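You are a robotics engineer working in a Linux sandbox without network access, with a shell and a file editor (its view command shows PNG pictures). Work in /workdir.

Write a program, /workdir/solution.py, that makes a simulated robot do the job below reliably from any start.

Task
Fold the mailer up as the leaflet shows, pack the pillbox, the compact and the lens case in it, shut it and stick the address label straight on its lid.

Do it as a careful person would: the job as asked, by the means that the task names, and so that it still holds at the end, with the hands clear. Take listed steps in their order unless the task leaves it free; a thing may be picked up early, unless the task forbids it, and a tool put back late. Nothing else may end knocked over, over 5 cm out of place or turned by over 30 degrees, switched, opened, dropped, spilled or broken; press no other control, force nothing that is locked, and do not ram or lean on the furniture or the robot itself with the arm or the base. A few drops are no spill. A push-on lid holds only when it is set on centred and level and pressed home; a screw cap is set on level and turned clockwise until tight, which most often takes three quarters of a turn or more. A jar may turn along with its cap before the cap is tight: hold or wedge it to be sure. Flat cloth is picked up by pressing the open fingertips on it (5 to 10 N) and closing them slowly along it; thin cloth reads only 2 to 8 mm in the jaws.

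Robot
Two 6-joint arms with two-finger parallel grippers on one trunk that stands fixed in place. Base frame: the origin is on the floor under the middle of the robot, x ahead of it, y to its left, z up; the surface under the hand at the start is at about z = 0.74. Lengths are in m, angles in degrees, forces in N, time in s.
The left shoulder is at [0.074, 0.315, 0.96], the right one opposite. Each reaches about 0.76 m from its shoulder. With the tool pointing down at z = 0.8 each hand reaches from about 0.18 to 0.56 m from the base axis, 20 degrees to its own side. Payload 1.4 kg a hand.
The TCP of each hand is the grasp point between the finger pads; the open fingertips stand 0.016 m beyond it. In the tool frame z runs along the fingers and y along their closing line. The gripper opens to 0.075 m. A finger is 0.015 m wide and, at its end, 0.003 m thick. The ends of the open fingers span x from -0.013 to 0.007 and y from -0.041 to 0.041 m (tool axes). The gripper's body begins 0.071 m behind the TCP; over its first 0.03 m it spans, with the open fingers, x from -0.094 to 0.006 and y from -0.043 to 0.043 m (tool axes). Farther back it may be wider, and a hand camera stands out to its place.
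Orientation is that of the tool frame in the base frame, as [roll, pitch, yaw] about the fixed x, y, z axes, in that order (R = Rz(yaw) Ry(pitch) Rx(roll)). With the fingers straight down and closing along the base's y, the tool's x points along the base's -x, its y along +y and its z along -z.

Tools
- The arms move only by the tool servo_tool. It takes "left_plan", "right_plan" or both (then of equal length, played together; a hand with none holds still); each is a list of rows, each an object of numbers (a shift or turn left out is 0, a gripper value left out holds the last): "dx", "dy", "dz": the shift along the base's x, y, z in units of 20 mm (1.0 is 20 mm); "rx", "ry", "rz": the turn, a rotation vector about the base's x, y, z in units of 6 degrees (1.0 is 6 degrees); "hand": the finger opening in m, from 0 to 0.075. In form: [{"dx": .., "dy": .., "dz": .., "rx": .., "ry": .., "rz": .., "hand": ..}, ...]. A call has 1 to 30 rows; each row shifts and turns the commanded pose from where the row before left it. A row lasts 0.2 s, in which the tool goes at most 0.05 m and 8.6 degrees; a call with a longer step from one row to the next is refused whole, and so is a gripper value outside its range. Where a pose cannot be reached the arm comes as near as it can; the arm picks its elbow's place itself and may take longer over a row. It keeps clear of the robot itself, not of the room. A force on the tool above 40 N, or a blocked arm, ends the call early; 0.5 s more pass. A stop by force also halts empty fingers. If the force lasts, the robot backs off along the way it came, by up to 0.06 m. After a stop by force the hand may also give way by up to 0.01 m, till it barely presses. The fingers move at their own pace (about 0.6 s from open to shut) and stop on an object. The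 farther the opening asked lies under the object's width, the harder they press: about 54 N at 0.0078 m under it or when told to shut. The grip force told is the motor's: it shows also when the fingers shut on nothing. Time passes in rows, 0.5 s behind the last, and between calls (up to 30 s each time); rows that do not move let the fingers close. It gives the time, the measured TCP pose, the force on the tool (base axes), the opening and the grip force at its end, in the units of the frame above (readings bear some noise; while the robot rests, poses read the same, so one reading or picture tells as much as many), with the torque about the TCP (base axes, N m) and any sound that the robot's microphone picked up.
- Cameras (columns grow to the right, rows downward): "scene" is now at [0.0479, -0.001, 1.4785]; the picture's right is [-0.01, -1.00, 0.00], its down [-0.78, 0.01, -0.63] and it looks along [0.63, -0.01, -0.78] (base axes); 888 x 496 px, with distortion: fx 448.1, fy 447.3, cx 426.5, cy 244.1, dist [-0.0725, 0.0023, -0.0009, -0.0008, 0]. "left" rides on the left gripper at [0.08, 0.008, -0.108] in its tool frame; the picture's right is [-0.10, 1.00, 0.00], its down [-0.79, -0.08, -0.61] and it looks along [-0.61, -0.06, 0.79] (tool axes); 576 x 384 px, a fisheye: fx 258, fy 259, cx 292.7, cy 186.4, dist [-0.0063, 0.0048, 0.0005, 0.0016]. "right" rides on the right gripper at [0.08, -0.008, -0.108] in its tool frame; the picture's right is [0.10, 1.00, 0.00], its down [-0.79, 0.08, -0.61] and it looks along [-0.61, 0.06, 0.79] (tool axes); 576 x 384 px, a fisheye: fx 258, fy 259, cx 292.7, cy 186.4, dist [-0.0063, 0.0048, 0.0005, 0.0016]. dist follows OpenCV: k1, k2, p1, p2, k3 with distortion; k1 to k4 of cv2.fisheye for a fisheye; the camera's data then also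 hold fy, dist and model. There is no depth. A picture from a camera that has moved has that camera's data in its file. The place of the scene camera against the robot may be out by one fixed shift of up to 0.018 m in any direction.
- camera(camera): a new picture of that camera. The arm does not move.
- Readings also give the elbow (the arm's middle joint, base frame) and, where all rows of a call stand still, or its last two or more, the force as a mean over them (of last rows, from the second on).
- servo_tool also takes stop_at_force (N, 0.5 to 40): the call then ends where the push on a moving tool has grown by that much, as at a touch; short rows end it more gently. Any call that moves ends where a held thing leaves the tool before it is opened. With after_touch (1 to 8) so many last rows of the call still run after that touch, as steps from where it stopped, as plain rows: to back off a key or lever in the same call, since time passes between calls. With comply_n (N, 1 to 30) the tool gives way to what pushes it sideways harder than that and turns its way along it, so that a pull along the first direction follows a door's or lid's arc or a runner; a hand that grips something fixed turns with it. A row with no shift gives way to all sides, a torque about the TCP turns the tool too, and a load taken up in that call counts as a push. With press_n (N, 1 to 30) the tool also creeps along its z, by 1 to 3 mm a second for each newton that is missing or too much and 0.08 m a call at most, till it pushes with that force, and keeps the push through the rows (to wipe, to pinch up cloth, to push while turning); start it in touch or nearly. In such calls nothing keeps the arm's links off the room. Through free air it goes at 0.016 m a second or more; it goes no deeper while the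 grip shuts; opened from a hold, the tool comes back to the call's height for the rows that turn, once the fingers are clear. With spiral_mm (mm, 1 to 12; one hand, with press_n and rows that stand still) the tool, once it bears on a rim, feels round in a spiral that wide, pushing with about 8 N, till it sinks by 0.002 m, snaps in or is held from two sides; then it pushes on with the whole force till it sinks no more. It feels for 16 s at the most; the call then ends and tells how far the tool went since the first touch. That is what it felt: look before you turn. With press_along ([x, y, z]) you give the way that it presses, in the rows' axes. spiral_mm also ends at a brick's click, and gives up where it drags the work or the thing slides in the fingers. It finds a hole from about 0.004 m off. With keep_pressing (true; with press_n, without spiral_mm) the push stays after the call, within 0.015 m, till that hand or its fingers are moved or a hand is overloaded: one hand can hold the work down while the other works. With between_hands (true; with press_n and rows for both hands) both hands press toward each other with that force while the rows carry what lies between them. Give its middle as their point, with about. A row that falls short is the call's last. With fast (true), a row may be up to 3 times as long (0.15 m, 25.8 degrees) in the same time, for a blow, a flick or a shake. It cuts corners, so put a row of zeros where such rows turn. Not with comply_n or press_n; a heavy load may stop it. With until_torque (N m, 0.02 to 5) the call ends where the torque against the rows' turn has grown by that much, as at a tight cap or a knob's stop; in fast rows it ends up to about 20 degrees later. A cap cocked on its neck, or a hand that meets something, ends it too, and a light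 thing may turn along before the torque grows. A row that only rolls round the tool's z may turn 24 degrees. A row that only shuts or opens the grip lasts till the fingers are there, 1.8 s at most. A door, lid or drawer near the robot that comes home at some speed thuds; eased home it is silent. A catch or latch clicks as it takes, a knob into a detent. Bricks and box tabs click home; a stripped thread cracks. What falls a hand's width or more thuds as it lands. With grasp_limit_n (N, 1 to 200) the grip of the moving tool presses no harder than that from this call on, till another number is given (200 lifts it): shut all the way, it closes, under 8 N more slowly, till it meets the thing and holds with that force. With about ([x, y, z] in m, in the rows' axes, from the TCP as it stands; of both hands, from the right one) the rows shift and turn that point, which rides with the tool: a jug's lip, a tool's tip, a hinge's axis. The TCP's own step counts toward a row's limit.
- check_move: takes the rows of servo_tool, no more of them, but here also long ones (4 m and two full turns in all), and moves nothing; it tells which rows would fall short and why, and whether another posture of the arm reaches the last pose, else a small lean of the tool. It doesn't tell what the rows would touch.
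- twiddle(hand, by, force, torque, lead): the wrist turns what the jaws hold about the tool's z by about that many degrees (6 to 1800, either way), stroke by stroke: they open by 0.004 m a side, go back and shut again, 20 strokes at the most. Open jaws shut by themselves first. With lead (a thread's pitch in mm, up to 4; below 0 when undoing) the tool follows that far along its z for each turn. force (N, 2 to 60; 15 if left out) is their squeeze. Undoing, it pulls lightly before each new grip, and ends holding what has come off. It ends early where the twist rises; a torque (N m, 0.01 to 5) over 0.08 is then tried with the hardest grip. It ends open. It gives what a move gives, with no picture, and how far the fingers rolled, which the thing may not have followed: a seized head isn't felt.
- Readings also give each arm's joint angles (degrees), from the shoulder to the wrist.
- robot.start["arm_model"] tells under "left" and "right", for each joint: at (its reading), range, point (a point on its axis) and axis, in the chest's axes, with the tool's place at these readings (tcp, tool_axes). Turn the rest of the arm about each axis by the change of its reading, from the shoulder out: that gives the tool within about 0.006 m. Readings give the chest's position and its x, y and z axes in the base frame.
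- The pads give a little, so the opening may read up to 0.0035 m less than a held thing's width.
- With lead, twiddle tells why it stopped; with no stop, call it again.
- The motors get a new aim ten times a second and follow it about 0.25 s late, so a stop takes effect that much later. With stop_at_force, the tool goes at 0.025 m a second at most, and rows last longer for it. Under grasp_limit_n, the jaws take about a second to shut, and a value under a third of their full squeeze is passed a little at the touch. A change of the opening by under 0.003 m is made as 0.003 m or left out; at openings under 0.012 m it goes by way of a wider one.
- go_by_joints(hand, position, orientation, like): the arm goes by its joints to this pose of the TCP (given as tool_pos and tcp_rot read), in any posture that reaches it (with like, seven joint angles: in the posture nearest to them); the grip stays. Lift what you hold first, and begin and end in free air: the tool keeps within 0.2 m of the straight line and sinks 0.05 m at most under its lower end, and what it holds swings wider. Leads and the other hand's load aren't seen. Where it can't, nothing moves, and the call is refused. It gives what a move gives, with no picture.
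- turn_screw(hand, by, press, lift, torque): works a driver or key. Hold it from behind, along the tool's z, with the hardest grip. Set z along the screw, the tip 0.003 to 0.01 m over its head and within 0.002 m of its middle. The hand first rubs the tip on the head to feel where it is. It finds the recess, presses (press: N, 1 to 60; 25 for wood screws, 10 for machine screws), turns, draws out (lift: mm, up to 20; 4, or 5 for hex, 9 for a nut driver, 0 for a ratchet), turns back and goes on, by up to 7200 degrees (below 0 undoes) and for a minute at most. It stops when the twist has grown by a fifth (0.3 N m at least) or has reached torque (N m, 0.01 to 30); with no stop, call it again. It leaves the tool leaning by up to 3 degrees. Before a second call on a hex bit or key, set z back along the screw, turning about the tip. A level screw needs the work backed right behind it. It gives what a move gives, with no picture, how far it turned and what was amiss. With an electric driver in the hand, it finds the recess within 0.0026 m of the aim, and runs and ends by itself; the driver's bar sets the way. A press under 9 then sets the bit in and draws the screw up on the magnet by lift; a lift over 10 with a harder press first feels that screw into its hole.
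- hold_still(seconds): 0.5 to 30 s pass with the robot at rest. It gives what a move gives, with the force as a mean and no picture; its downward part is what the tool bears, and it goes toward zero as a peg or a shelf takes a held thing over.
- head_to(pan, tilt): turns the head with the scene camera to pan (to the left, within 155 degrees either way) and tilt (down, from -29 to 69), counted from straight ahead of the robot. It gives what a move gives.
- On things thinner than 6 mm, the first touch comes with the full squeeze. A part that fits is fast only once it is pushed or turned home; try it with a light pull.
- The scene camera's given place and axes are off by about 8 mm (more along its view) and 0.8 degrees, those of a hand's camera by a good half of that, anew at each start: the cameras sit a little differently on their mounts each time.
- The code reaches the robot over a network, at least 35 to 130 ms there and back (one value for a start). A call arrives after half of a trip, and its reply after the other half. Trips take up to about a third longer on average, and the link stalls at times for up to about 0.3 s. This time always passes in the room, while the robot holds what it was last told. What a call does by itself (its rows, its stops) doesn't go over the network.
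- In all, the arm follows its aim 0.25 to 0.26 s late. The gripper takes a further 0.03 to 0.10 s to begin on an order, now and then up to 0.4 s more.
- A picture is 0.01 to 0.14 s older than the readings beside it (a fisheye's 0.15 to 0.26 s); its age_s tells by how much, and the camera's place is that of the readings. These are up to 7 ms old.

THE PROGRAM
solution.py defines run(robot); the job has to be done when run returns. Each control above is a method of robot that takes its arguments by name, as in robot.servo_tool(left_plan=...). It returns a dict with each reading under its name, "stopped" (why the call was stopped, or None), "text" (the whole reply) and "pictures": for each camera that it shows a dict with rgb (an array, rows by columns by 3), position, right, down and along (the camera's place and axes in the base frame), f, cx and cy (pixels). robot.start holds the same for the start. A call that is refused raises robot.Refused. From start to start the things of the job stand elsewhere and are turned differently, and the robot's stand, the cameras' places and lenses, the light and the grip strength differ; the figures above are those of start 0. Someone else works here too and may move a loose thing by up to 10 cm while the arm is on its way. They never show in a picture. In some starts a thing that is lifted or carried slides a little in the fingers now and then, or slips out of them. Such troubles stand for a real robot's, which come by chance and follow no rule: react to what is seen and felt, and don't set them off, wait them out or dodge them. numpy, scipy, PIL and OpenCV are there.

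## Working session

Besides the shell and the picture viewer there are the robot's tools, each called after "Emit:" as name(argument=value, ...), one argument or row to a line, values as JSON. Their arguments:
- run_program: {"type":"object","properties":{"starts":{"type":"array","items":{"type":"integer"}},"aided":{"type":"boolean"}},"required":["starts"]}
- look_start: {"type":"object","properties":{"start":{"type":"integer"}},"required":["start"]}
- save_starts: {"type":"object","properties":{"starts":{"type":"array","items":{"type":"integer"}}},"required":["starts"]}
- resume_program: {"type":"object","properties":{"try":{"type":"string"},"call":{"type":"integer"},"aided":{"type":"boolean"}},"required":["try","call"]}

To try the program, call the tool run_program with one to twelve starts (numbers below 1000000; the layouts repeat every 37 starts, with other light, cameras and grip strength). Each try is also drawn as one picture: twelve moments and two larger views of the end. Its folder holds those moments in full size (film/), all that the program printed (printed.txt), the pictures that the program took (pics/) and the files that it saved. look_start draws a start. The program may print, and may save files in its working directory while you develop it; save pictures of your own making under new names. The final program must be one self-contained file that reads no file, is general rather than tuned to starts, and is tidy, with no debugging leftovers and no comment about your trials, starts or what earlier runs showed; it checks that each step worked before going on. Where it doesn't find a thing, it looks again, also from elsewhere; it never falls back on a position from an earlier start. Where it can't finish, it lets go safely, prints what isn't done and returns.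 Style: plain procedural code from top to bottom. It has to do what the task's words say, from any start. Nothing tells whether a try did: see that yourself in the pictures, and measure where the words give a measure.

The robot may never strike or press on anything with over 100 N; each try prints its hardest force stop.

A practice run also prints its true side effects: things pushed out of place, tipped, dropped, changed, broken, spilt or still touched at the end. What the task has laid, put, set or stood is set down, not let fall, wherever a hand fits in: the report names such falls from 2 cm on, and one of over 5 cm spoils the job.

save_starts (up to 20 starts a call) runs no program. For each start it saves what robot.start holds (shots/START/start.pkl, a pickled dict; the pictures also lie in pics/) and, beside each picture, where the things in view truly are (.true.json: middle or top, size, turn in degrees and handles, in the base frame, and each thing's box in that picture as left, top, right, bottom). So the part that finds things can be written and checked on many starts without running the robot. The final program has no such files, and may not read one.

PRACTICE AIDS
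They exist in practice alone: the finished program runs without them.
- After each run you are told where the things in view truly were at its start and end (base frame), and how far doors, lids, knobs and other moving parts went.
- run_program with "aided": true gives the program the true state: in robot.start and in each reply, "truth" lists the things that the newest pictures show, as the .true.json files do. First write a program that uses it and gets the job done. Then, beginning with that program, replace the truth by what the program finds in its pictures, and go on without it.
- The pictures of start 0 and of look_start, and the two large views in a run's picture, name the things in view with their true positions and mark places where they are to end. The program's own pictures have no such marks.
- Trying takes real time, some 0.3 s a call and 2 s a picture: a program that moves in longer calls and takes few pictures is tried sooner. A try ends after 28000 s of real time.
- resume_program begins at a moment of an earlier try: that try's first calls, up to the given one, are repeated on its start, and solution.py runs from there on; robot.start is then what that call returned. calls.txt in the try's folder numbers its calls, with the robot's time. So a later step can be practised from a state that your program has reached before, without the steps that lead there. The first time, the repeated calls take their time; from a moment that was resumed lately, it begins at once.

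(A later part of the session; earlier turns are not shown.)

```bash
cd /workdir/src; cat erect.py
```

```text
OTHER = {'left': 'right', 'right': 'left'}
WALL = 0.063
# A flap that is pried off the table: its crease (x across it, toward the floor), which way round the hand stands
# to it, and the hand's pitch.
FRONT = planar(-0.0565, 0.04), -1, 38
INNER = planar(0, 0.158, -90), 1, 27


def in_base(hand, key, B):
    """A key is a pose or (pose, opening, push) in the axes B, as the left hand would play it."""
    T, grip, push = (key + (None,) * 2)[:3] if isinstance(key, tuple) else (key, None, None)
    if push is not None:
        s = SIDE[hand]
        push = ((wrench(push) * (1, s, 1, s, 1, s)).reshape(2, 3) @ B[:3, :3].T).ravel()
    return None if T is None else B @ mirror(hand, T), grip, push


def play(hand, keys, speed=0.06, rest=1, **options):
    """Lead the hand through keys in the mailer's axes."""
    move(speed, rest, options, **{hand: [in_base(hand, key, S['box']) for key in keys]})


def strain(hand, keys, speed=0.06, gain=0.7):
    """Play keys under load, a call each, making up for what the hand falls short by."""
    for key in keys:
        play(hand, [key], speed)
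        make_up(hand, gain)


def approach(hand, keys):
    play(hand, keys, 0.15)
    settle(hand)


def local(hand):
    return mirror(hand, inv(S['box']) @ where(hand))


def panel(name, **angles):
    """Frame of a panel, of the left one where there are two, at these angles."""
    def full(part):
        return part if part in PANELS else 'left ' + part.replace('_', ' ')
    return panel_frames({full(part): a for part, a in angles.items()})[full(name)]


def hold(hand, T, force=18, high=0.08):
    """Press the shut fingertips on the card."""
    approach(hand, [(up(T, high), 0.0), up(T, 0.016)])
    play(hand, [T, (None, None, (0, 0, -force))], 0.03)


def lift_off(hand, high=0.09):
    unload(hand)
    move(**{hand: [up(wanted(hand), 0.01), up(wanted(hand), high)]})


def jaws(flap, x, z, roll=0, y=0):
    """The hand across a flap's crease, with the point y of its closing line at x and z."""
    crease, way, pitch = flap
    return crease @ pose((x, 0, z), -90 * way, pitch, way * roll, (0.005, -way * y, 0))


def pry(hand, flap, strokes):
    """One fingertip holds the card down at the crease, while the other presses on the flap's edge and rolls it up."""
    crease, way, _ = flap
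    inward, x = crease[:3, 0], 0.0075
    for stroke in range(strokes):
        play(hand, [jaws(flap, x, 0.01, 2, WIDE / 2)], 0.12)
        settle(hand, tries=3)
        play(hand, [jaws(flap, x, 0.002, 2, WIDE / 2)], 0.02)
        play(hand, [(None, None, 1.5 * inward + (0, 0, -10)), (None, None, 3 * inward + (0, 0, -22))], rest=2)
        stay(hand, 1, 0.042, grasp_limit_n=13)
        gap = width(hand)
        x = apply(inv(crease) @ local(hand), (0.005, -way * gap / 2, 0))[0]
        note('squeezed', gap, '%.1f' % (x * 1000))  #dev
        play(hand, [(jaws(flap, x, 0.002, roll, gap / 2), None, inward + (0, 0, -22)) for roll in (-5, -15, -28, -36, -43)], rest=6)
        play(hand, [(jaws(flap, x, 0.002, -43, WIDE / 2), WIDE, (0, 0, -10))], 0.12, grasp_limit_n=200)
        x = 0.004
        play(hand, [(jaws(flap, x, 0.008, -38, WIDE / 2), None, NO_PUSH), jaws(flap, x, 0.011, -20, WIDE / 2)], 0.12)
    play(hand, [jaws(flap, x, 0.1, -5, WIDE / 2)], 0.15)


def pry_up(hand, flap, name, enough):
    """Pry at a flat flap until it stays up by enough degrees to be gripped."""
    for _ in range(5):
        if S['angles'].get(name, 0) >= enough:
            return
        play(hand, [(jaws(flap, 0.0075, 0.1, 2, WIDE / 2), WIDE), jaws(flap, 0.0075, 0.04, 2, WIDE / 2)], 0.15)
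        if flap is FRONT and has_moved():
            lift_off(hand)
            raise Failed('the mailer was moved')
        pry(hand, flap, 2 if S['angles'].get(name, 0) < 12 else 1)
        park(hand)
        look({name: 28}, {name: (-3, 60)})
    if S['angles'][name] < enough - 6:
        raise Failed('a flap would not come up')


def take(hand, flap, angle, slack=0.0, push=NO_PUSH):
    """Shut the jaws on a slanting flap, raising it upright as they shut."""
    deep = min(0.026, WALL * math.sin(math.radians(angle)) - 0.002)
    keys = []
    for a in np.radians(np.linspace(min(angle, 80), 90, 7)):
        gap = min(deep / math.tan(a) + CARD / math.sin(a) + slack, WIDE - 0.004) * (a < 1.57)
        keys.append((jaws(flap, -WALL * math.cos(a) - 0.0015, WALL * math.sin(a) - deep, 0, -gap / 2), gap, push))
    T, gap, _ = keys[0]
    T, gap = moved(T, *flap[0][:3, 0] * -0.003), min(gap + 0.012, WIDE)
    approach(hand, [(up(T, 0.08), gap), up(T, 0.004)])
    play(hand, keys, 0.05, 3)
    if not 0.0008 < width(hand) < 0.006:
        raise Failed('a flap was missed')


def outside(points, T, length, width):
    """How far the nearest of the points is from an oblong."""
    d = np.abs(apply(inv(T), points)[..., :2]) - (length / 2, width / 2)
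    return np.min(np.linalg.norm(np.maximum(d, 0), axis=-1) + np.minimum(d.max(-1), 0))


def room(points):
    """How far the points are from the board, and from the feeder."""
    return outside(points, S['board'], 0.13, 0.25), outside(points, S['label'] @ planar(0.025, 0), 0.145, 0.12)


def work_place():
    """The y at which the mailer and the hands have most room between the board and the feeder."""
    def merit(y):
        blank = np.concatenate([RIM + (x, y, 0) for x in (0.365, 0.42)])
        fingers = room(np.array([(0.42 + x, y + side, 0) for x in (-0.02, 0.02) for side in (-0.235, 0.235)]))[0]
        hands = room(np.array([(0.42 + x, y + side, 0) for x in np.arange(-0.1, 0.11, 0.02) for side in (-0.26, 0.26)]))[1]
        return min(*room(blank), fingers, hands, 0.03) - 0.2 * abs(y)
    return max(np.arange(-0.07, 0.071, 0.005), key=merit)


def slide_path(hand, grasp, x, y):
    """Poses that take the mailer to a place, square to the robot, clear of other things and within reach."""
    start, end = np.array([*S['box'][:2, 3], yaw_of(S['box'])]), np.array([x, y, 0])
    farthest = max(apply(S['box'], RIM)[:, 0].max(), 0.73)

    def path(shares):
        via = start + (end - start) * shares
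        return [up(planar(*p), FLOOR) for p in [*np.linspace(start, via, 6)[1:], *np.linspace(via, end, 6)[1:]]]

    def merit(shares):
        points = np.concatenate([apply(B, RIM[::3]) for B in path(shares)])
        reach = reach_margin(hand, [B @ mirror(hand, grasp) for B in path(shares)])
        return min(*room(points), farthest + 0.015 - points[:, 0].max(), 0.015, reach - 0.05) - 0.002 * np.ptp(shares)
    return path(max(itertools.product((0.5, 0, 1), repeat=3), key=merit))


def front_hand():
    """The hand that best reaches the front wall where the blank lies."""
    def merit(hand):
        poses = [S['box'] @ mirror(hand, jaws(FRONT, 0.005, z, roll, WIDE / 2)) for z in (0, 0.1) for roll in (2, -43)]
        behind = min(apply(T, [(0.08, 0, -0.125), (-0.044, 0, -0.2)])[:, 0].min() for T in poses)
        return min(reach_margin(hand, poses), 4 * (behind - 0.19))
    note('front hand', ['%.2f' % merit(hand) for hand in SIDE])  #dev
    return max(SIDE, key=merit)


def grasp_on_front(hand):
    """The hand's pose on the front wall, as it would be on the flat blank."""
    T = local(hand)
    angle = math.degrees(math.atan2(T[0, 1], T[2, 1]))
    look({'front': angle})
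    x, y, _ = (inv(panel('front', front=angle)) @ local(hand))[:3, 3]
    note('grasp %.1f %.1f at %.1f' % (x * 1000, y * 1000, angle), width(hand))  #dev
    if width(hand) < 0.0008 or not -0.112 < x < -0.07 or abs(y) > 0.075:
        raise Failed('the front wall has slipped from the fingers')
    return pose((x, y, 0), 90, FRONT[2], -90)


def lift_key(grasp, floor, front, lift=0, twist=0, along=0):
    """The front wall in the hand, at an angle to the floor, which is itself tilted up about the back crease."""
    tilt = planar(0.0565, 0) @ frame(ry(math.radians(floor))) @ planar(-0.0565, 0)
    T = tilt @ panel('front', front=front) @ grasp
    force = tilt[:3, :3] @ (along, 0, lift)
    return T, None, np.r_[force, np.cross(apply(tilt, (-0.0565, 0.02, 0)) - apply(T, (0, 0, -TIP)), force) + (0, twist, 0)]


def slide(hand, grasp, x, y):
    """Slide the mailer along the table by its front wall. Gives the grasp as it is then."""
    unload(hand)
    key = lift_key(grasp, 0, 78)
    path = slide_path(hand, key[0], x, y)
    move(0.08, **{hand: [in_base(hand, key, B) for B in [S['box']] + path]})
    settle(hand, tries=2)
    S['box'] = path[-1]
    return grasp_on_front(hand)


def fold_back():
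    """Crease the back wall: one hand holds the lid down, the other turns the floor up and over by the front wall."""
    hand = front_hand()
    other, y = OTHER[hand], work_place()
    note('work place', y, hand)  #dev
    pry_up(hand, FRONT, 'front', 26)
    mark('front')  #dev
    take(hand, FRONT, S['angles']['front'], push=(0, 0, -2.5, 0, 0.2, 0))
    grasp = slide(hand, grasp_on_front(hand), 0.365, y)

    def keys(*rows):
        return [lift_key(grasp, *row) for row in rows]

    if S['angles'].get('back', 0) < 25:
        hold(other, pose((0.092, 0.05, 0.002), 80, 42))
        play(hand, keys((5, 72, 1), (20, 58, 2, -0.1), (40, 42, 2.7, -0.15), (60, 28, 3, -0.17), (74, 20, 3.2, -0.17)), 0.07, 4)
        play(hand, keys((55, 35, 1.5, -0.1), (36, 50, 0, 0, 2)), 0.08)
        lift_off(other, 0.02)
    else:
        play(hand, keys((20, 62), (S['angles']['back'], 50, 0, 0, 2)), 0.08)
        play(other, [(pose((0.2, 0.25, 0.06), 110, 40), 0.0)], 0.15)
    hold(other, pose((0.243, 0.055, 0.002), 110, 40), 15, 0.02)
    strain(hand, keys((55, 40, 2, -0.08, 4), (76, 22, 3.2, -0.15, 5), (100, -6, 4, -0.2, 5), (120, -26, 4.2, -0.22, 4),
                      *[(143, -46, 4.5, -0.22, 4)] * 3))
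    wait(4)
    unload(hand)
    play(hand, keys((120, -26, 2, -0.15, 3), (100, -6, 1, -0.1, 2), (80, 18, 0, -0.05, 1)), 0.08)
    lift_off(other, 0.02)
    play(other, [pose((0.2, 0.25, 0.04), 110, 40), pose((0.0, 0.32, 0.15), 140, 10)], 0.15)
    park(other)
    play(hand, keys((50, 45), (25, 62), (0, 78)), 0.08)
    look({'back': 65, 'front': 78}, {'back': (20, 95)})
    grasp = slide(hand, grasp_on_front(hand), 0.42, y)
    strain(hand, keys((0, 100, -2.5, 0.22), (0, 122, -2.5, 0.22)))
    unload(hand)
    play(hand, keys((0, 100), (0, 80)) + [(None, 0.04)], rest=3)
    lift_off(hand)
    park(hand)
    look({'front': 68}, {'back': (20, 95), 'front': (35, 100)})
    if S['angles']['back'] < 48:
        raise Failed('the back wall does not stay up')


def fold_front(hand='right'):
    """Press the front wall over onto the floor, so that it springs back to upright."""
    def key(angle, force):
        a = math.radians(min(180 - angle, max(22, 165 - angle)))
        return (pose(apply(panel('front', front=angle), (-0.0985, 0.04, -0.002)), 90, 36, 0, (0.005, -0.015, 0)), 0.03,
                (force * math.sin(a), 0, -force * math.cos(a)))

    hold(OTHER[hand], pose((0.028, 0.055, 0.002), 90, 32), 20)
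    edge = -0.0565 - WALL * max(math.cos(math.radians(S['angles']['front'])), 0.05)
    T = pose((edge - 0.009, 0.04, 0.04), 90, 36, 0, (0.005, -0.015, 0))
    approach(hand, [(up(T, 0.07), 0.03), T])
    play(hand, [key(90, 1), key(110, 3), key(130, 5), key(142, 8)], 0.05)
    for row in ((150, 13), (158, 17), (164, 19)):
        play(hand, [key(*row)], 0.03, 6)
    wait(3)
    play(hand, [key(angle, 0) for angle in (150, 120, 95, 80)], 0.12)
    lift_off(hand, 0.06)
    lift_off(OTHER[hand])
    park('left', 'right')
    ears = [hand + ' front ear' for hand in SIDE]
    look({'front': 93, **dict.fromkeys(ears, -42)}, {'front': (72, 115), 'back': (40, 95), **dict.fromkeys(ears, (-65, 15))})
    if S['angles']['front'] < 82:
        raise Failed('the front wall does not stay up')


def ear_keys(which, wall):
    """The way to an ear, the push that bends it far in, and the way back."""
    def at(ear, along, heading, pitch, roll, force=0.0, out=0.034):
        F = panel(which + '_ear', **{which: wall, which + '_ear': ear})
        p = apply(F, ((0.0565 + along) * (1 if which == 'back' else -1), 0.085 + out, -0.006))
        return pose(p, -heading, pitch, roll, (0.002, 0, 0)), 0.0, F[:3, 2] * force

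    if which == 'front':
        start = pose((-0.118, 0.116, 0.014), -115, 0, 16)
        to = [(up(start, 0.09), 0.0), start]
        push = ((0, 0.014, 115, 0, 26, 0.5), (45, 0.013, 140, 0, 25, 1), (90, 0.014, 170, 8, 26, 1.4),
                (120, 0.015, 185, 6, 24, 1.6), (140, 0.014, 185, 2, 20, 1.7), (162, 0.013, 185, 0, 15, 1.8))
        back = ((135, 0.016, 185, 4, 20), (110, 0.018, 180, 8, 20), (72, 0.03, 175, 12, 20))
    else:
        to = [(pose((0.1, 0.18, 0.11), 180, 15, 45), 0.0), pose((0.105, 0.145, 0.06), 180, 7, 45), pose((0.09, 0.128, 0.012), 180, 2, 45)]
        push = ((0, 0.016, 180, 0, 45, 0.5, 0.041), (25, 0.014, 180, 5, 42, 1, 0.04), (55, 0.012, 180, 18, 35, 1.1, 0.038),
                (90, 0.012, 180, 30, 22, 1.2), (120, 0.012, 180, 38, 20, 1.3), (140, 0.012, 180, 40, 20, 1.5),
                (162, 0.012, 180, 42, 15, 1.7))
        back = ((135, 0.012, 180, 40, 20), (110, 0.012, 180, 38, 20), (72, 0.025, 180, 30, 25))
    return to, [at(*row) for row in push], [at(*row) for row in back]


def fold_ears(hand):
    """Bend both ears of one side in, while the other hand holds the floor down."""
    ears = {which: '%s %s ear' % (hand, which) for which in ('back', 'front')}
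    hold(OTHER[hand], pose((0.005, 0.035, 0.002), 180, 15, 15), 18, 0.11)
    for which, name in ears.items():
        if S['angles'].get(name, 0) < 70:
            to, push, back = ear_keys(which, min(90, S['angles'][which]))
            approach(hand, to)
            play(hand, push, rest=3)
            make_up(hand)
            stay(hand, 8)
            unload(hand)
            play(hand, back + [up(back[-1][0], 0.1)], 0.12)
    lift_off(OTHER[hand], 0.11)
    park('left', 'right')
    look(dict.fromkeys(ears.values(), 88), {**dict.fromkeys(ears.values(), (-50, 120)), 'back': (40, 95), 'front': (72, 110)})
    if min(S['angles'][name] for name in ears.values()) < 70:
        raise Failed('an ear does not stay in')


def span(P, Q, heading, pitch):
    """The pose and the opening that put the fingertips at P (the tool's -y) and Q."""
    y, x = unit(Q - P), pose((0, 0, 0), heading)[:3, 0]
    x = unit(x - y * (x @ y))
    R = np.c_[x, y, np.cross(x, y)] @ ry(-math.radians(pitch))
    return frame(R, (P + Q) / 2 - R @ (0.005, 0, 0)), np.linalg.norm(Q - P)


def on_ear(wall, grip=0.0, force=0, ear=90):
    return pose(apply(panel('back_ear', back=wall, back_ear=ear), (0.0825, 0.119, 0)), 180, wall - 55), grip, (0, 0, -force)


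def on_side(z, grip=None, force=0):
    """The jaws astride the double side wall; the gripper's body bears on the strip along its top."""
    T, F = pose((0.028, 0.0845, z), 180, 46), np.array((0, 0, -force))
    return T, grip, np.r_[F, np.cross(T[:3, :3] @ (0.006, 0, -0.071), F)]


def raise_side(hand):
    """Take the inner wall and crease the outer one by it."""
    def key(outer, slant, force):
        F = panel('inner', outer=outer, inner=slant - outer) @ inv(panel('inner', inner=90))
        return F @ jaws(INNER, 0, WALL - 0.026), None, panel('outer', outer=outer)[:3, 2] * force

    take(hand, INNER, S['angles'][hand + ' inner'], 0.012)
    play(hand, [key(15, 92, 2.5), key(35, 96, 2.5), key(60, 100, 2), key(88, 105, 2), key(70, 102, 0.5), key(52, 95, 0)], rest=2)
    stay(hand, 3, 0.04)
    lift_off(hand, 0.045)


def roll_side(hand):
    """With a fingertip on each wall, roll the inner one over the ears and press its tabs into the floor."""
    def start(outer, top, inner, roll, grip, force, out):
        F = panel('inner', outer=outer, top=top, inner=inner)
        return pose(apply(F, (0, 0.158 + out, -0.003)), 180, 30, roll, (0.005, -grip / 2, 0)), grip, F[:3, 2] * force

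    def vee(outer, top, inner, x, pitch, on_inner, on_outer, force=2.5):
        F, G = panel('inner', outer=outer, top=top, inner=inner), panel('outer', outer=outer)
        T, grip = span(apply(F, (x, 0.158 + on_inner, -0.0015)), apply(G, (x, 0.088 + on_outer, -0.0015)), 180, pitch)
        return T, grip, F[:3, 2] * 2.5 + G[:3, 2] * force

    T = pose((0, 0.165, 0.085), 180, 28, 38, (0.005, -0.03, 0))
    approach(hand, [(up(T, 0.04), 0.06), T])
    play(hand, [start(66, 2, 50, 42, 0.06, 2, 0.035), start(74, 5, 68, 46, 0.056, 2.7, 0.033),
                vee(88, 9, 78, 0.003, 32, 0.033, 0.043, 1.5), vee(91, 10, 100, 0.008, 36, 0.035, 0.038),
                vee(90, 10, 120, 0.014, 40, 0.036, 0.036), vee(90, 10, 140, 0.022, 44, 0.036, 0.036),
                on_side(0.028, 0.017), on_side(0.024, 0.0135)], 0.05, 4)
    stay(hand, 4, 0.0102)
    note('narrow', width(hand), S['reply'][hand + '_grip_force'])  #dev
    clicks = S['heard']
    for force in (8, 15, 22, 26):
        if force < 25 or S['heard'] == clicks:
            play(hand, [on_side(0.02, None, force)], 0.02, 3)


def leave_side(hand):
    play(hand, [on_side(0.024, None, 0)], 0.02, 3)
    stay(hand, 2, 0.025)
    play(hand, [moved(on_side(0.024)[0], -0.03, 0, 0.07)], 0.12)


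def look_at_side(hand):
    walls = [hand + part for part in (' outer', ' top', ' inner', ' front ear', ' back ear')]
    look({**dict.fromkeys(walls, 90), 'back': 89, 'front': 89}, {walls[0]: (30, 93), walls[1]: (0, 95), 'back': (55, 93), 'lid': (-15, 10)})
    if S['angles'][walls[0]] < 84 or S['angles'][walls[1]] < 65:
        raise Failed('the %s side wall has not locked' % hand)


def fold_first_side(hand):
    """The other hand holds the back wall upright by its own ear, and the mailer down with it."""
    other = OTHER[hand]
    key = on_ear(S['angles']['back'] + 2, 0.03, 0, S['angles'][other + ' back ear'])
    approach(other, [(moved(key[0], -0.03, 0, 0.07), 0.03), key])
    stay(other, 3, 0.0)
    if not 0.0008 < width(other) < 0.006:
        raise Failed('an ear was missed')
    play(other, [on_ear(75, force=2), on_ear(88, force=6), on_ear(92, force=12)], 0.05, 3)
    look({'back': 90, other + ' back ear': 90})
    raise_side(hand)
    roll_side(hand)
    play(hand, [on_side(0.02, None, 16)], 0.02, 2)
    play(other, [on_ear(90)], 0.03, 3)
    stay(other, 3, 0.025)
    play(other, [moved(on_ear(90)[0], -0.03, 0, 0.08)], 0.12)
    leave_side(hand)
    park('left', 'right')
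    look_at_side(hand)


def fold_second_side(hand):
    hold(OTHER[hand], pose((-0.008, 0.03, 0.002), 180, 23, 6))
    raise_side(hand)
    roll_side(hand)
    leave_side(hand)
    lift_off(OTHER[hand])
    park('left', 'right')
    look_at_side(hand)
```

```bash
cd /workdir/dev; cat paths.py; for f in exp39 exp40 exp42 exp43 exp45 exp46; do echo "#### $f"; cat $f.py; done; echo '### dbg'; cat dbg.py; echo '### lib'; cat lib.py
```

```text
def ear_keys(B,h,which,al):
    s=SIDE[h];n='%s %s ear'%(h,which);x=1 if which=='back' else -1
    def at(e,u,heading,pitch,roll,f=0,r=0.034):
        F=panel_frames({which:al,n:e})[n]
        return (B@pose(apply(F,(x*(0.0565+u),s*(0.085+r),-0.006)),-s*heading,pitch,s*roll,(0.002,0,0)),0.0,B[:3,:3]@F[:3,2]*f)
    if which=='front':
        start=(B@pose((-0.118,s*0.116,0.014),-s*115,0,s*16),0.0,NO_PUSH)
        return [up(start[0],0.09),start],[at(0,.014,115,0,26,0.5),at(45,.013,140,0,25,1),at(90,.014,170,8,26,1.4),at(120,.015,185,6,24,1.6),at(140,.014,185,2,20,1.7),at(162,.013,185,0,15,1.8)],[at(135,.016,185,4,20),at(110,.018,180,8,20),at(72,.03,175,12,20)]
    P=lambda p,pitch:B@pose((p[0],s*p[1],p[2]),180,pitch,s*45)
    return [P((0.10,0.18,0.11),15),P((0.105,0.145,0.06),7),P((0.09,0.128,0.012),2)],[at(0,.016,180,0,45,0.5,.041),at(25,.014,180,5,42,1,.04),at(55,.012,180,18,35,1.1,.038),at(90,.012,180,30,22,1.2),at(120,.012,180,38,20,1.3),at(140,.012,180,40,20,1.5),at(162,.012,180,42,15,1.7)],[at(135,.012,180,40,20),at(110,.012,180,38,20),at(72,.025,180,30,25)]
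def side_keys(B,h,a0=43):
    s=SIDE[h]
    def at(outer,top,inner,roll,g,f,r=0.037,gap=0.003,t=0.0):
        n=h+' inner';F=panel_frames({h+' outer':outer,h+' top':top,n:inner})[n]
        p=apply(F,(-0.002,s*(0.158+r),-gap))
        return (B@pose(p,180,15+15*min(1,outer/75),s*roll,(0.005,-s*g/2,0)),g,B[:3,:3]@F[:3,:3]@(0,s*t,f))
    t=math.radians(a0)
    out=B@pose((-0.005,s*(0.169+0.0635*math.cos(t)),max(0.004,0.0635*math.sin(t)-0.018)),180,15,s*22,(0.005,0,0))
    lift=[at(0,0,a,30,0,1.5,0.047,0.005) for a in (35,52) if a>a0+3]
    return [up(out,0.09),out],lift+[at(0,3,74,22,0,2,0.032,0.007),at(15,8,72,22,0.012,2.5,0.033,0.006,0.4),at(35,10,72,20,0.035,2.5,0.035,0.005,0.4),at(55,10,72,16,0.055,2.5,t=0.5),at(75,10,72,12,0.058,2.7,t=0.7),at(90,10,75,8,0.054,3,t=1)],\
        [at(90,10,90,6,0.045,3,0.038,0.002,1),at(90,10,108,2,0.038,3,0.039,0.002,0.5),at(90,12,128,0,0.030,3,0.041,0.002),at(90,15,142,0,0.021,3,0.042,0.0015),at(90,45,128,0,0.014,2,0.044,0.0015)]
def prop_keys(B,h,al):
    s=SIDE[h]
    def at(a,pitch,f=0,Y=0.105,back=0.004):
        F=panel_frames({'back':a})['back']
        return (B@pose(apply(F,(0.0565+0.105,s*Y,-back)),180,pitch,s*48,(0.007,0,0)),0.0,B[:3,:3]@F[:3,2]*f)
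    return [at(al,12,0,0.17,0.045),at(al,12,0,0.105,0.045)],[at(al+5,8,0.3,back=0.012),at(91,0,0.8)]
def span(P,Q,heading,pitch,thick=0.0,x=0.005):
    """Pose and opening that put the fingertips at P (tool -y) and Q (tool +y)."""
    y=unit(Q-P);R0=pose((0,0,0),heading,0,0)[:3,:3]
    ax=unit(R0[:,0]-y*(R0[:,0]@y));R=np.c_[ax,y,np.cross(ax,y)]@ry(-math.radians(pitch))
    return frame(R,(P+Q)/2-R@(x,0,0)),np.linalg.norm(Q-P)-2*thick
def tee(B,h,front,back,fe,be,f=0,z=0):
    s=SIDE[h];F=panel_frames({'front':front,'back':back,h+' front ear':fe,h+' back ear':be})
    a=apply(F[h+' front ear'],(-0.1075,s*0.131,0));b=apply(F[h+" back ear"],(0.110,s*0.126,0))
    T,g=span(*((a,b) if s>0 else (b,a)),180-90*s,0,0.002,0.002)
    return (up(B@T,z),g,(0,0,-f))
def vee(B,h,outer,top,inner,f=0,ri=0.035,ro=0.04,gap=0.0015,pitch=30,fo=0):
    s=SIDE[h];F=panel_frames({h+' outer':outer,h+' top':top,h+' inner':inner})
    a=apply(F[h+' inner'],(-0.002,s*(0.158+ri),-gap));b=apply(F[h+' outer'],(-0.002,s*(0.088+ro),-gap))
    T,g=span(*((a,b) if s>0 else (b,a)),180,pitch)
    return (B@T,g,B[:3,:3]@(F[h+' inner'][:3,2]*f+F[h+' outer'][:3,2]*fo))
def raise_keys(B,h,a0):
    s=SIDE[h]
    def at(outer,top,inner,roll,g,f,r=0.037,gap=0.003,t=0.0):
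        n=h+' inner';F=panel_frames({h+' outer':outer,h+' top':top,n:inner})[n]
        p=apply(F,(-0.002,s*(0.158+r),-gap))
        return (B@pose(p,180,15+10*min(1,outer/60),s*roll,(0.005,-s*g/2,0)),g,B[:3,:3]@F[:3,:3]@(0,s*t,f))
    t=math.radians(a0)
    out=B@pose((-0.005,s*(0.169+0.0635*math.cos(t)),max(0.004,0.0635*math.sin(t)-0.018)),180,15,s*22,(0.005,0,0))
    lift=[at(0,0,a,30,0,1.5,0.047,0.005) for a in (35,52) if a>a0+3]
    return [up(out,0.09),out],lift+[at(0,3,74,24,0,2,0.032,0.007),at(15,8,72,26,0.014,2.5,0.033,0.006,0.4),at(35,10,72,32,0.045,2.5,0.035,0.005,0.4),at(50,10,76,40,0.062,2.5,0.035,t=0.5),at(62,10,84,46,0.058,2.7,0.033,t=0.5),
        vee(B,h,76,10,92,2.5,0.033,0.043,pitch=25,fo=1),vee(B,h,91,10,84,2.5,0.035,0.043,pitch=28,fo=3)]
def ear_hold(B,h,al,g=0.0,f=0,e=90):
    s=SIDE[h];n=h+' back ear';F=panel_frames({'back':al,n:e})[n]
    return (B@pose(apply(F,(0.0565+0.026,s*(0.085+0.034),0)),180,36+al-91,0),g,(0,0,-f))
def take_keys(B,h,a0,D=0.026,L=0.0635,pitch=25):
    s=SIDE[h];keys=[]
    for t in np.radians(np.linspace(a0,90,5)):
        g=D/math.tan(t)+0.003/math.sin(t)+(0.012 if t<1.55 else 0)
        keys.append((B@pose((-0.002,s*(0.158+L*math.cos(t)+0.0015),L*math.sin(t)-D),180,pitch,0,(0.005,s*g/2,0)),g if t<1.55 else 0.0,NO_PUSH))
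    first=frame(None,B[:3,1]*s*0.008)@keys[0][0]
    return [(up(first,0.08),keys[0][1]),first],keys
def grip_key(B,h,outer,psi,m=0,D=0.026,pitch=25,g=None):
    s=SIDE[h];n=h+' inner';F=panel_frames({h+' outer':outer,n:psi-outer})[n];F0=panel_frames({n:90})[n]
    T=B@F@inv(F0)@pose((-0.002,s*0.158,0.0635-D),180,pitch,0,(0.005,0,0))
    return (T,g,B[:3,:3]@panel_frames({h+' outer':outer})[h+' outer'][:3,2]*m)
def vee2(B,h,outer,top,inner,X,pitch,ri=0.035,ro=0.04,f=2.5,fo=2.5,gap=0.0015):
    s=SIDE[h];F=panel_frames({h+' outer':outer,h+' top':top,h+' inner':inner})
    a=apply(F[h+' inner'],(X,s*(0.158+ri),-gap));b=apply(F[h+' outer'],(X,s*(0.088+ro),-gap))
    T,g=span(*((a,b) if s>0 else (b,a)),180,pitch)
    return (B@T,g,B[:3,:3]@(F[h+' inner'][:3,2]*f+F[h+' outer'][:3,2]*fo))
def roll_keys(B,h):
    s=SIDE[h]
    def at(outer,top,inner,roll,g,f,r):
        n=h+' inner';F=panel_frames({h+' outer':outer,h+' top':top,n:inner})[n]
        return (B@pose(apply(F,(0,s*(0.158+r),-0.003)),180,30,s*roll,(0.005,-s*g/2,0)),g,B[:3,:3]@F[:3,2]*f)
    out=B@pose((0,s*0.165,0.085),180,28,s*38,(0.005,-s*0.03,0))
    return [(up(out,0.04),0.06),out],[at(66,2,50,42,0.06,2,0.035),at(74,5,68,46,0.056,2.7,0.033),vee2(B,h,88,9,78,0.003,32,0.033,0.043,fo=1.5),vee2(B,h,91,10,100,0.008,36,0.035,0.038),
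        vee2(B,h,90,10,120,0.014,40,0.036,0.036),vee2(B,h,90,10,140,0.022,44,0.036,0.036),strip(B,h,0.028,0.028,46,0.016),strip(B,h,0.028,0.024,46,0.016)]
def tuck_key(B,h,th,lam=0,g=None,f=0,Y=0.03,pitch=40,deep=0.03,m=0):
    s=SIDE[h];A={'back':90,'lid':lam,'tuck':th};F=panel_frames(A);F0=panel_frames({'back':90})['tuck']
    T=B@F['tuck']@inv(F0)@pose((0.0565,s*Y,0.2315-deep),180-90*s,pitch,0,(0.002,0,0))
    tip=(inv(B)@T)[:3,3];d=unit(np.array((0.0565-m/max(f,1e-6),tip[1],0.063))-tip)
    return (T,g,B[:3,:3]@d*f)
def wing_keys(B,h,most=162):
    s=SIDE[h];n=h+' wing'
    def at(e,pitch,roll,f=0,r=0.038,z=0.125,off=0.006):
        F=panel_frames({'back':90,n:e})[n]
        return (B@pose(apply(F,(0.0565+z,s*(0.077+r),-off)),180,pitch,s*roll,(0.002,0,0)),0.0,B[:3,:3]@F[:3,2]*f)
    return [at(0,8,48,0,0.11,0.17,-0.0),at(0,5,48,0,0.085,0.15,0.02),at(0,3,48,0,0.04,off=0.02)],[at(0,3,48,1.5),at(25,8,46,2.5),at(55,18,40,2.5),at(90,30,30,2.5),at(120,38,24,2.5),at(140,40,22,2.5),at(most,42,18,2.7)],[at(135,40,22),at(110,38,26),at(80,30,32,off=0.015),at(80,25,35,z=0.16,off=0.06)]
def lid_key(B,h,lam,th,r,f=0,fl=0,roll=None,pitch=38,Y=0.0,gap=0.0015,lift=0):
    """front fingertip on the tuck at r, back fingertip on (or behind) the lid, jaws turned by roll toward the robot."""
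    s=SIDE[h];F=panel_frames({'back':90,'lid':lam,'tuck':th})
    P=apply(F['tuck'],(0.229+r,Y,-gap-lift));roll=math.radians(max(0,lam-30) if roll is None else roll)
    y=np.array((math.cos(roll),0,math.sin(roll)));n=F['lid'][:3,2];O=apply(F['lid'],(0.229,Y,-gap-(0.006 if th<100 else 0)))
    Q=P+y*((O-P)@n/(y@n))
    T,g=span(*((P,Q) if s>0 else (Q,P)),180-90*s,pitch)
    return (B@T,g,B[:3,:3]@(F['tuck'][:3,2]*f+n*fl))
def tuck_key(B,h,th,lam=0,g=None,f=0,Y=0.03,pitch=40,deep=0.03,m=0):
    s=SIDE[h];F=panel_frames({'back':90,'lid':lam,'tuck':th})['tuck'];F0=panel_frames({'back':90})['tuck']
    T=F@inv(F0)@pose((0.0565,s*Y,0.2315-deep),180-90*s,pitch,0,(0.002,0,0))
    P=np.array((3*m,0,-f));M=np.cross(apply(F,(0.229,s*Y,0))-apply(T,(0,0,-TIP)),P)-(0,m,0)
    return (B@T,g,np.r_[B[:3,:3]@P,B[:3,:3]@M])
def top_key(B,h,lam,roll,g,r=0.03,f=2.5,Y=0.0,pitch=38,sink=0):
    """back fingertip on the lid, r from its front edge."""
    s=SIDE[h];F=panel_frames({'back':90,'lid':lam})['lid']
    Q=apply(F,(0.229-r,Y,-0.0015+sink));a=math.radians(roll);P=Q-g*np.array((math.cos(a),0,math.sin(a)))
    T,g=span(*((P,Q) if s>0 else (Q,P)),180-90*s,pitch)
    return (B@T,g,B[:3,:3]@(0,0,-f))
#### exp39
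FROM='059_start0/state_boxed'
def work():
    h='left'
    for k in SIDE: S[k]['trail']=TRAIL.copy();resync(k)
    B,A=look();tell6('synced',h)
    def thing(n):
        snap('scene',n);t=[t for t in LOG[-1]['truth'] if t['name']==n][0];note(n,t['centre'],t['yaw'],t['tilt'])
        return np.array(t['centre'])+(-0.0075,0.004,0),t['yaw']
    for n,w,X,Y,head in (('pillbox',0.032,0.0,0.0,90),('compact',0.056,-0.008,0.026,180),('lens case',0.03,-0.013,-0.032,90)):
        c,y=thing(n);hd=180 if n=='compact' else (y-90)%180+90
        T=pose((c[0],c[1],0.7545),hd,26,0,(0.002,0,0))
        move(left=[(up(T,0.12),min(0.075,w+0.024)),up(T,0.025)],speed=0.15);settle(h);snap(h,'over')
        move(left=T,speed=0.05);squeeze(h,15,2);tell6('gripped',h);note(S['reply']['left_grip_force'])
        P=B@pose((X,Y,0.0065),head,26,0,(0.002,0,0))
        move(left=[up(T,0.1),up(frame(None,(-0.04,0.1,0))@P,0.11),up(P,0.09),up(P,0.02)],speed=0.15);settle(h);snap(h,'held')
        move(left=[P,(None,None,(0,0,-2))],speed=0.04);tell6('down',h)
        move(left=[(None,w+0.006,NO_PUSH)],rest=2,options=dict(grasp_limit_n=200))
        if n=='pillbox':
            Q=lambda X,z,roll:B@pose((X,0,z),90,26,-roll,(0.002,0,0))
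            move(left=[up(P,0.025),(Q(-0.024,0.03,0),0.0),Q(-0.024,0.008,0),Q(0.0,0.008,4),(Q(0.018,0.008,13),None,(1,0,0)),(Q(0.0,0.02,5),None,NO_PUSH)],speed=0.06)
        move(left=[up(P,0.1),up(frame(None,(-0.04,0.2,0))@P,0.13)],speed=0.15);thing(n);B,A=look()
    park(h);look('packed')
    mark('packed')
#### exp40
FROM='061_start0/state_packed'
def grab_tuck(B,o):
    T=tuck_key(B,o,0)[0];out=frame(None,B[:3,:3]@(-0.0,SIDE[o]*0.05,0.045))@T
    move(**{o:[(frame(None,B[:3,:3]@(-0.03,SIDE[o]*0.15,0.03))@T,0.04),out]},speed=0.15);settle(o);snap(o,'tuck')
    move(**{o:T},speed=0.06);settle(o,tries=2)
    move(**{o:[(None,0.012),(None,0.0)]},rest=3,options=dict(grasp_limit_n=200));tell6('gripped',o)
    move(**{o:[tuck_key(B,o,0,f=5),tuck_key(B,o,0,f=10)]});tell6('pressed',o)
def drop_tuck(B,o):
    relax(o,0.03);T=wanted(o)
    move(**{o:[frame(None,B[:3,:3]@(0,SIDE[o]*0.05,0.04))@T,frame(None,B[:3,:3]@(-0.05,SIDE[o]*0.2,0.0))@T]},speed=0.15)
def wing(B,h):
    a,b,c=wing_keys(B,h)
    move(**{h:a},speed=0.15);settle(h,tries=2)
    for k in b:
        move(**{h:k},speed=0.06);tell6('wing',h)
        if k is b[3] or k is b[-1]: snap(h,'wing');snap('scene','wing')
    unload(h);move(**{h:c},speed=0.1)
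def work():
    B,A=look()
    grab_tuck(B,'right');look('held')
    wing(B,'left');look('left wing')
    drop_tuck(B,'right');B,A=look('free')
    grab_tuck(B,'left');look('held')
    wing(B,'right');park('right');look('right wing')
    mark('winged')
    for th in (15,30,45,60,70,78):
        move(left=tuck_key(B,'left',th,f=6),speed=0.06);tell6('twist %d'%th,'left');make_up('left',0.5)
        if th in (45,78): look('twist')
    snap('right','twist')
    unload('left');move(left=[tuck_key(B,'left',th) for th in (60,45)],speed=0.08)
    relax('left',0.03);T=wanted('left')
    move(left=[frame(None,B[:3,:3]@(-0.03,0.04,0.03))@T,frame(None,B[:3,:3]@(-0.05,0.2,0.0))@T],speed=0.12)
    park('left');look('twisted');snap('right','twisted')
    mark('twisted')
#### exp42
FROM='062_start0/state_winged'
def work():
    B=S['box'];h='right';o='left';Y=-0.018
    for th,m in ((12,0.15),(28,0.17),(45,0.14),(62,0.12),(78,0.12)):
        move(left=tuck_key(B,o,th,f=6,m=m),speed=0.06);tell6('twist %d'%th,o);make_up(o,0.5)
    look('twist')
    k=lid_key(B,h,0,78,0.047,lift=0.012,Y=Y)
    move(right=[(frame(None,(-0.03,-0.12,0.02))@k[0],k[1]),(frame(None,(0,-0.02,0.015))@k[0]),k],speed=0.15);settle(h,tries=2);snap(h,'over')
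    move(right=lid_key(B,h,0,80,0.047,2,Y=Y),speed=0.03,rest=2);tell6('on',h);snap(h,'on')
    mark('handed')
    relax(o,0.025);T=wanted(o);snap(h,'opened')
    move(left=[T@frame(None,(0,0,-0.06))],speed=0.08);snap(h,'left')
    move(left=[B@pose((-0.1,0.17,0.13),130,50,0)],speed=0.15)
    for lam,th,r,f,fl in ((0,95,0.044,3,0),(0,110,0.04,3.3,0),(0,122,0.038,3.5,1),(12,124,0.038,3.5,3),(25,124,0.038,3.5,3),(38,124,0.038,3.5,3),(50,124,0.038,3.5,3),(58,122,0.036,3.5,3),(64,120,0.032,3.5,3)):
        move(right=lid_key(B,h,lam,th,r,f,fl,Y=Y),speed=0.05);tell6('lid %d %d'%(lam,th),h);make_up(h,0.4);snap(o,'%d %d'%(lam,th))
    look('in')
    mark('entered')
#### exp43
FROM='065_start0/state_handed'
def work():
    B=S['box'];h='right';o='left';Y=-0.018
    relax(o,0.025);T=wanted(o)
    move(left=[T@frame(None,(0,0,-0.06)),B@pose((-0.12,0.13,0.17),150,40,0)],speed=0.12)
    for lam,th,r,F in ((0,95,0.044,(0,0,-2.5)),(0,110,0.04,(0.5,0,-3.3)),(2,120,0.036,(-0.5,0,-4)),(14,122,0.034,(-1.8,0,-6)),(27,122,0.034,(-1,0,-6)),(40,122,0.034,(0,0,-5)),(52,122,0.034,(0,0,-4)),(62,122,0.032,(0,0,-3.5)),(69,122,0.030,(0,0,-3.5))):
        k=lid_key(B,h,lam,th,r,Y=Y,roll=max(0,lam-35))
        move(right=(k[0],0.034 if lam>5 else k[1],B[:3,:3]@F),speed=0.05);tell6('lid %d %d'%(lam,th),h);make_up(h,0.4);snap(o,'%d %d'%(lam,th))
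    for lam,roll,g,f in ((70,20,0.036,3),(72,6,0.042,3),(80,0,0.055,3),(90,0,0.06,4),(90,0,0.06,10),(90,0,0.06,20)):
        move(right=top_key(B,h,lam,roll,g,0.028,f,Y),speed=0.05,rest=2);tell6('top %d %d'%(lam,f),h);snap(o,'%d %d'%(lam,f))
        if lam<90: make_up(h,0.3)
    unload(h);move(right=up(wanted(h),0.08),speed=0.05);park('left','right');look('shut');wait(10);look('later')
    mark('shut')
#### exp45
FROM='066_start0/state_shut'
def lab(tag):
    for c in ('left','right'): snap(c,tag)
    for t in LOG[-1]['truth']+LOG[-2]['truth']:
        if t['name']=='address label': note('>>',tag,t['centre'],t['yaw'],t['tilt'],t['size'],t['foot_top_z'],S['reply']['right_gripper_width'],S['reply']['right_ft_force']);break
def work():
    B,A=look();h='right'
    t=[t for t in LOG[-1]['truth'] if t['name']=='address label'][0]
    L=frame(rz(np.radians(t['yaw']+90)),np.array(t['centre'])+(-0.0075,0.004,0))
    def at(X,z,g,phi=45,p=-10,F=L,Y=0): return (F@pose((X,Y,z),270,p,phi,(0.0,g/2,0)),g)
    note(at(0,0,0.03)[0][:3,1])
    move(left=B@pose((-0.06,-0.05,0.16),140,45,0),speed=0.15)
    move(right=[at(-0.09,0.08,0.04,25),at(-0.085,0.015,0.04,40),at(-0.085,-0.012,0.04,40)],speed=0.1);tell6('first',h);settle(h);lab('near')
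    move(right=[at(-0.06,-0.013,0.04),at(-0.032,-0.012,0.04)],speed=0.03);tell6('under',h);settle(h,tries=2);lab('under')
    move(right=[at(-0.031,-0.004,0.018),at(-0.030,0.001,0.0)],speed=0.02,rest=3);lab('pinched')
    mark('pinched')
    move(right=[at(-0.025,0.02,0.0)],speed=0.03);lab('20')
    move(right=[at(-0.015,0.045,0.0)],speed=0.03);lab('45')
    move(right=[at(-0.015,0.1,0.0)],speed=0.03);lab('100');look('up')
    mark('peeled')
#### exp46
FROM='069_start0/state_peeled'
def lab(tag,cams=('left','right')):
    for c in cams: snap(c,tag)
    for t in LOG[-1]['truth']+LOG[-2]['truth']:
        if t['name']=='address label': note('>>',tag,t['centre'],t['yaw'],t['tilt'],t['foot_top_z'],S['reply']['right_gripper_width'],S['reply']['right_ft_force']);break
def work():
    B=S['box'];h='right';o='left';look();Y=-0.018;top=0.0645;free=0.06
    def at(X,z,g=0.0,phi=45,p=-10): return (B@pose((X,Y,top+z),270,p,phi,(0.0,g/2,0)),g)
    move(left=[B@pose((-0.03,0.12,0.16),140,30,0),B@pose((0.04,0.11,0.10),95,45,0)],speed=0.15)
    a=math.radians(49)
    move(right=[at(0.047-free*math.cos(a),0.11),at(0.047-free*math.cos(a),free*math.sin(a)+0.02)],speed=0.12);settle(h);lab('over')
    for d in (47,38,28,18,8,3):
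        a=math.radians(d);k=free*(1-0.07*((49-d)/49)**2)
        move(right=at(0.047-k*math.cos(a),free*math.sin(a)),speed=0.03,rest=2);tell6('lay',h)
        if d in (47,28,3): lab('lay %d'%d)
    P=B@pose((0.028,Y+0.012,top+0.001),90,42,0,(0.002,0,0))
    move(left=[(up(P,0.03),0.0),up(P,0.012)]);settle(o,tries=2);move(left=[P,(None,None,(0,0,-8))],speed=0.03);lab('pressed')
    mark('laid')
    move(right=[at(0.047-k,0.004,0.012)],speed=0.03,rest=2);lab('opened')
    move(right=[at(0.047-k-0.02,0.005,0.012)],speed=0.03);lab('20')
    move(right=[at(0.047-k-0.045,0.005,0.012)],speed=0.03);lab('45')
    move(right=[at(0.047-k-0.05,0.06,0.012,30)]);let_go(o);park('left','right');lab('end',('left','scene'))
    mark('stuck')
### dbg


import pickle, time, os
LOG = []
SEEN = {}
np.set_printoptions(precision=1, suppress=True, linewidth=200)
def note(*a):
    with open('log.txt', 'a') as f:
        print('%.0f' % S['reply'].get('t', 0), *a, file=f)
def state():
    return {k: (dict(v) if k in SIDE else v) for k, v in S.items() if k not in ('robot', 'reply')}
def snap(c, tag=''):
    p = S['robot'].camera(camera=c)
    LOG.append(dict(cam=c, tag=tag, pic=p['pictures'][c], r={k: v for k, v in S['reply'].items() if k not in ('pictures', 'text')},
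                    S=pickle.loads(pickle.dumps(state())), truth=p.get('truth')))
    if p.get('truth'):
        note('  pic', len(LOG) - 1, c, tag, '|', ' '.join('%s=%.0f' % (''.join(w[0] for w in t['name'].split()[1:]), t['now']) for t in p['truth'] if 'now' in t and abs(t['now'] - SEEN.get(t['name'], 0)) > 1.5 and not SEEN.update({t['name']: t['now']})),
             *[w for w in [(t['centre'], t['yaw'] + 90, t['tilt']) for t in p['truth'] if t['name'] == 'mailer'] if w != SEEN.get('box') and not SEEN.update(box=w)])
    return p['pictures'][c]
def dump():
    pickle.dump(LOG, open('log.pkl', 'wb'))
def tell(tag, *hands):
    for h in hands:
        B = inv(S['box'])
        note(tag, h, 'at', (B @ where(h))[:3, 3] * 1000, 'off', B[:3, :3] @ (where(h)[:3, 3] - wanted(h)[:3, 3]) * 1000, 'F', S['reply'][h + '_ft_force'], 'g', S['reply'][h + '_gripper_width'])
def mark(name):
    """Checkpoint for resume_program."""
    S['reply'] = S['robot'].hold_still(seconds=0.5)
    pickle.dump(state(), open('state_%s.pkl' % name, 'wb'))
    note('MARK', name, S['reply']['t'])
def said(r):
    for l in r['text'].split('\n'):
        if l.strip() and not l.startswith(('left_','right_','t:','chest','head')) and 'joints allow' not in l and 'stops so far' not in l:
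            note('SAID',l[:200])
            if 'out of reach' in l: raise Failed(l[:60])
### lib
def run(robot):
    if robot.start['t']<1: begin(robot)
    else:
        S.update(robot=robot,reply=robot.start)
        import glob
        for f in sorted(glob.glob('/workdir/runs/*/state_*.pkl')):
            if FROM in f: S.update(pickle.load(open(f,'rb')))
    for h in SIDE: S[h]['push']=wrench(S[h]['push']);S[h].setdefault('bias',np.zeros(6))
    try: work()
    except Failed as e: note('FAILED',e)
    finally: dump()
def lean(p,heading,tilt=0,toward=None,point=(0,0,0)):
    """heading: where the camera side points (deg); tilt: how far the wrist leans toward `toward` (deg)."""
    a=math.radians(heading); t=math.radians(heading if toward is None else toward)
    R=rotmat(np.array([-math.sin(t),math.cos(t),0])*math.radians(tilt))@tool((0,0,0),(0,0,-1),(math.cos(a),math.sin(a),0))[:3,:3]
    return frame(R,np.asarray(p,float)-R@point)
def park(*hands):
    move(**{h:lean((0.27,0.4*SIDE[h],0.93),180) for h in hands})
def survey(B):
    views=[];tips={}
    for h,s in SIDE.items():
        move(**{h:B@lean((-0.04,0.08*s,0.15),180-30*s)})
        for p,head,tilt,tow in [((-0.0,0.03,0.08),150,10,150),((-0.03,0.02,0.07),80,25,140),((0.02,0.0,0.07),130,35,130),((-0.06,-0.03,0.07),220,15,150),((0.03,0.07,0.07),180,25,90),((-0.07,0.03,0.08),130,10,240)]:
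            move(**{h:B@lean((p[0],p[1]*s,p[2]),head*s,tilt,tow*s)},rest=2)
            settle(h,within=0.002,tries=1)
            pic=snap(h,'cal')
            X,n,part,info=fit_blank(pic,inv(fk(h,joints(h))@S[h]['eye'])@B)
            t=find_tips(pic)
            note(h,n,part,t is not None)
            if t is not None: tips.setdefault(h,[]).append(t)
            if n>120 and part>0.7: views.append(dict(hand=h,q=motor_angles(h),way=S[h]['way'].copy(),X=X))
        tips[h]=(pic,np.median(tips[h],0))
        move(**{h:B@lean((-0.04,0.08*s,0.15),180-30*s)})
        park(h)
    return calibrate(views,tips,B)
def swing(hand,push,rows=5):
    """With the arm at rest where it is, lean the wrist on with this force."""
    H=S[hand]; q=joints(hand); tau=jacobian(hand,q)[:3].T@push
    way=np.where((np.arange(6)>2)&(np.abs(tau)>0.1),np.sign(tau),0)
    H['want']=q; H['way']=way
    send({hand:[(q,H['grip'],np.asarray(push)*k/rows) for k in list(range(rows+1))+[rows]]})
def pose(p,heading,pitch=0,roll=0,point=(0,0,0)):
    """heading: where the camera side points; pitch: wrist leans to the camera side; roll: wrist leans to the tool's +y."""
    R=rz(math.radians(heading))@rx(math.pi+math.radians(roll))@ry(-math.radians(pitch))
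    return frame(R,np.asarray(p,float)-R@point)
def ang(name):
    return ([t['now'] for t in LOG[-1]['truth'] if t['name']=='mailer '+name]+[np.nan])[0]
def tellp(tag,h,pt):
    B=inv(S['box']);a=apply(B@where(h),pt)
    note(tag,h,'pt',a*1000,'off',(a-apply(B@wanted(h),pt))*1000,'F',S['reply'][h+'_ft_force'],'g',S['reply'][h+'_gripper_width'],S['reply'][h+'_grip_force'])
def refit(hand,tag=''):
    pic=snap(hand,tag)
    m=[t for t in LOG[-1]['truth'] if t['name']=='mailer'][0]
    G=frame(rz(np.radians(m['yaw']+90)),[m['centre'][0]-0.0075,m['centre'][1]+0.004,0.7415])
    C=fk(hand,joints(hand))@S[hand]['eye']
    X,n,part,info=fit_blank(pic,inv(C)@G)
    T=C@X;note('fit',n,round(part,2),T[:3,3]*1000,np.degrees(rotvec(T[:3,:3])))
    S['box']=frame(rz(rotvec(T[:3,:3])[2]),[T[0,3],T[1,3],0.7415])
    return S['box']

def about(p,R): return frame(R,np.asarray(p,float)-R@p)
def squeeze(h,F,rows=2,g=0.0):
    H=S[h]
    send({h:[(H['want'],g,H['push'])]*rows},grasp_limit_n=F)
SHORT={'front wall':'front','back wall':'back','lid':'lid','tuck flap':'tuck'}
for _s in SIDE:
    for a,b in (('front ear','front ear'),('back ear','back ear'),('lid wing','wing'),('outer wall','outer'),('wall top','top'),('inner wall','inner')): SHORT[_s+' '+a]=_s+' '+b
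def look(tag='',cam='scene'):
    snap(cam,tag)
    A=S.setdefault('angles',{})
    for t in LOG[-1]['truth']:
        if t['name']=='mailer':
            if t['tilt']<7: S['box']=frame(rz(np.radians(t['yaw']+90)),[t['centre'][0]-0.0075,t['centre'][1]+0.004,0.7415])
        elif t['name'][7:] in SHORT and 'now' in t: A[SHORT[t['name'][7:]]]=t['now']
    return S['box'],A
def tell6(tag,h):
    B=inv(S['box']);D=where(h)@inv(wanted(h))
    note(tag,h,'at',(B@where(h))[:3,3]*1000,'off',B[:3,:3]@(where(h)[:3,3]-wanted(h)[:3,3])*1000,'rot',B[:3,:3]@np.degrees(rotvec(D[:3,:3])),'bias',np.degrees(S[h]['bias']),'g',S['reply'][h+'_gripper_width'])
```

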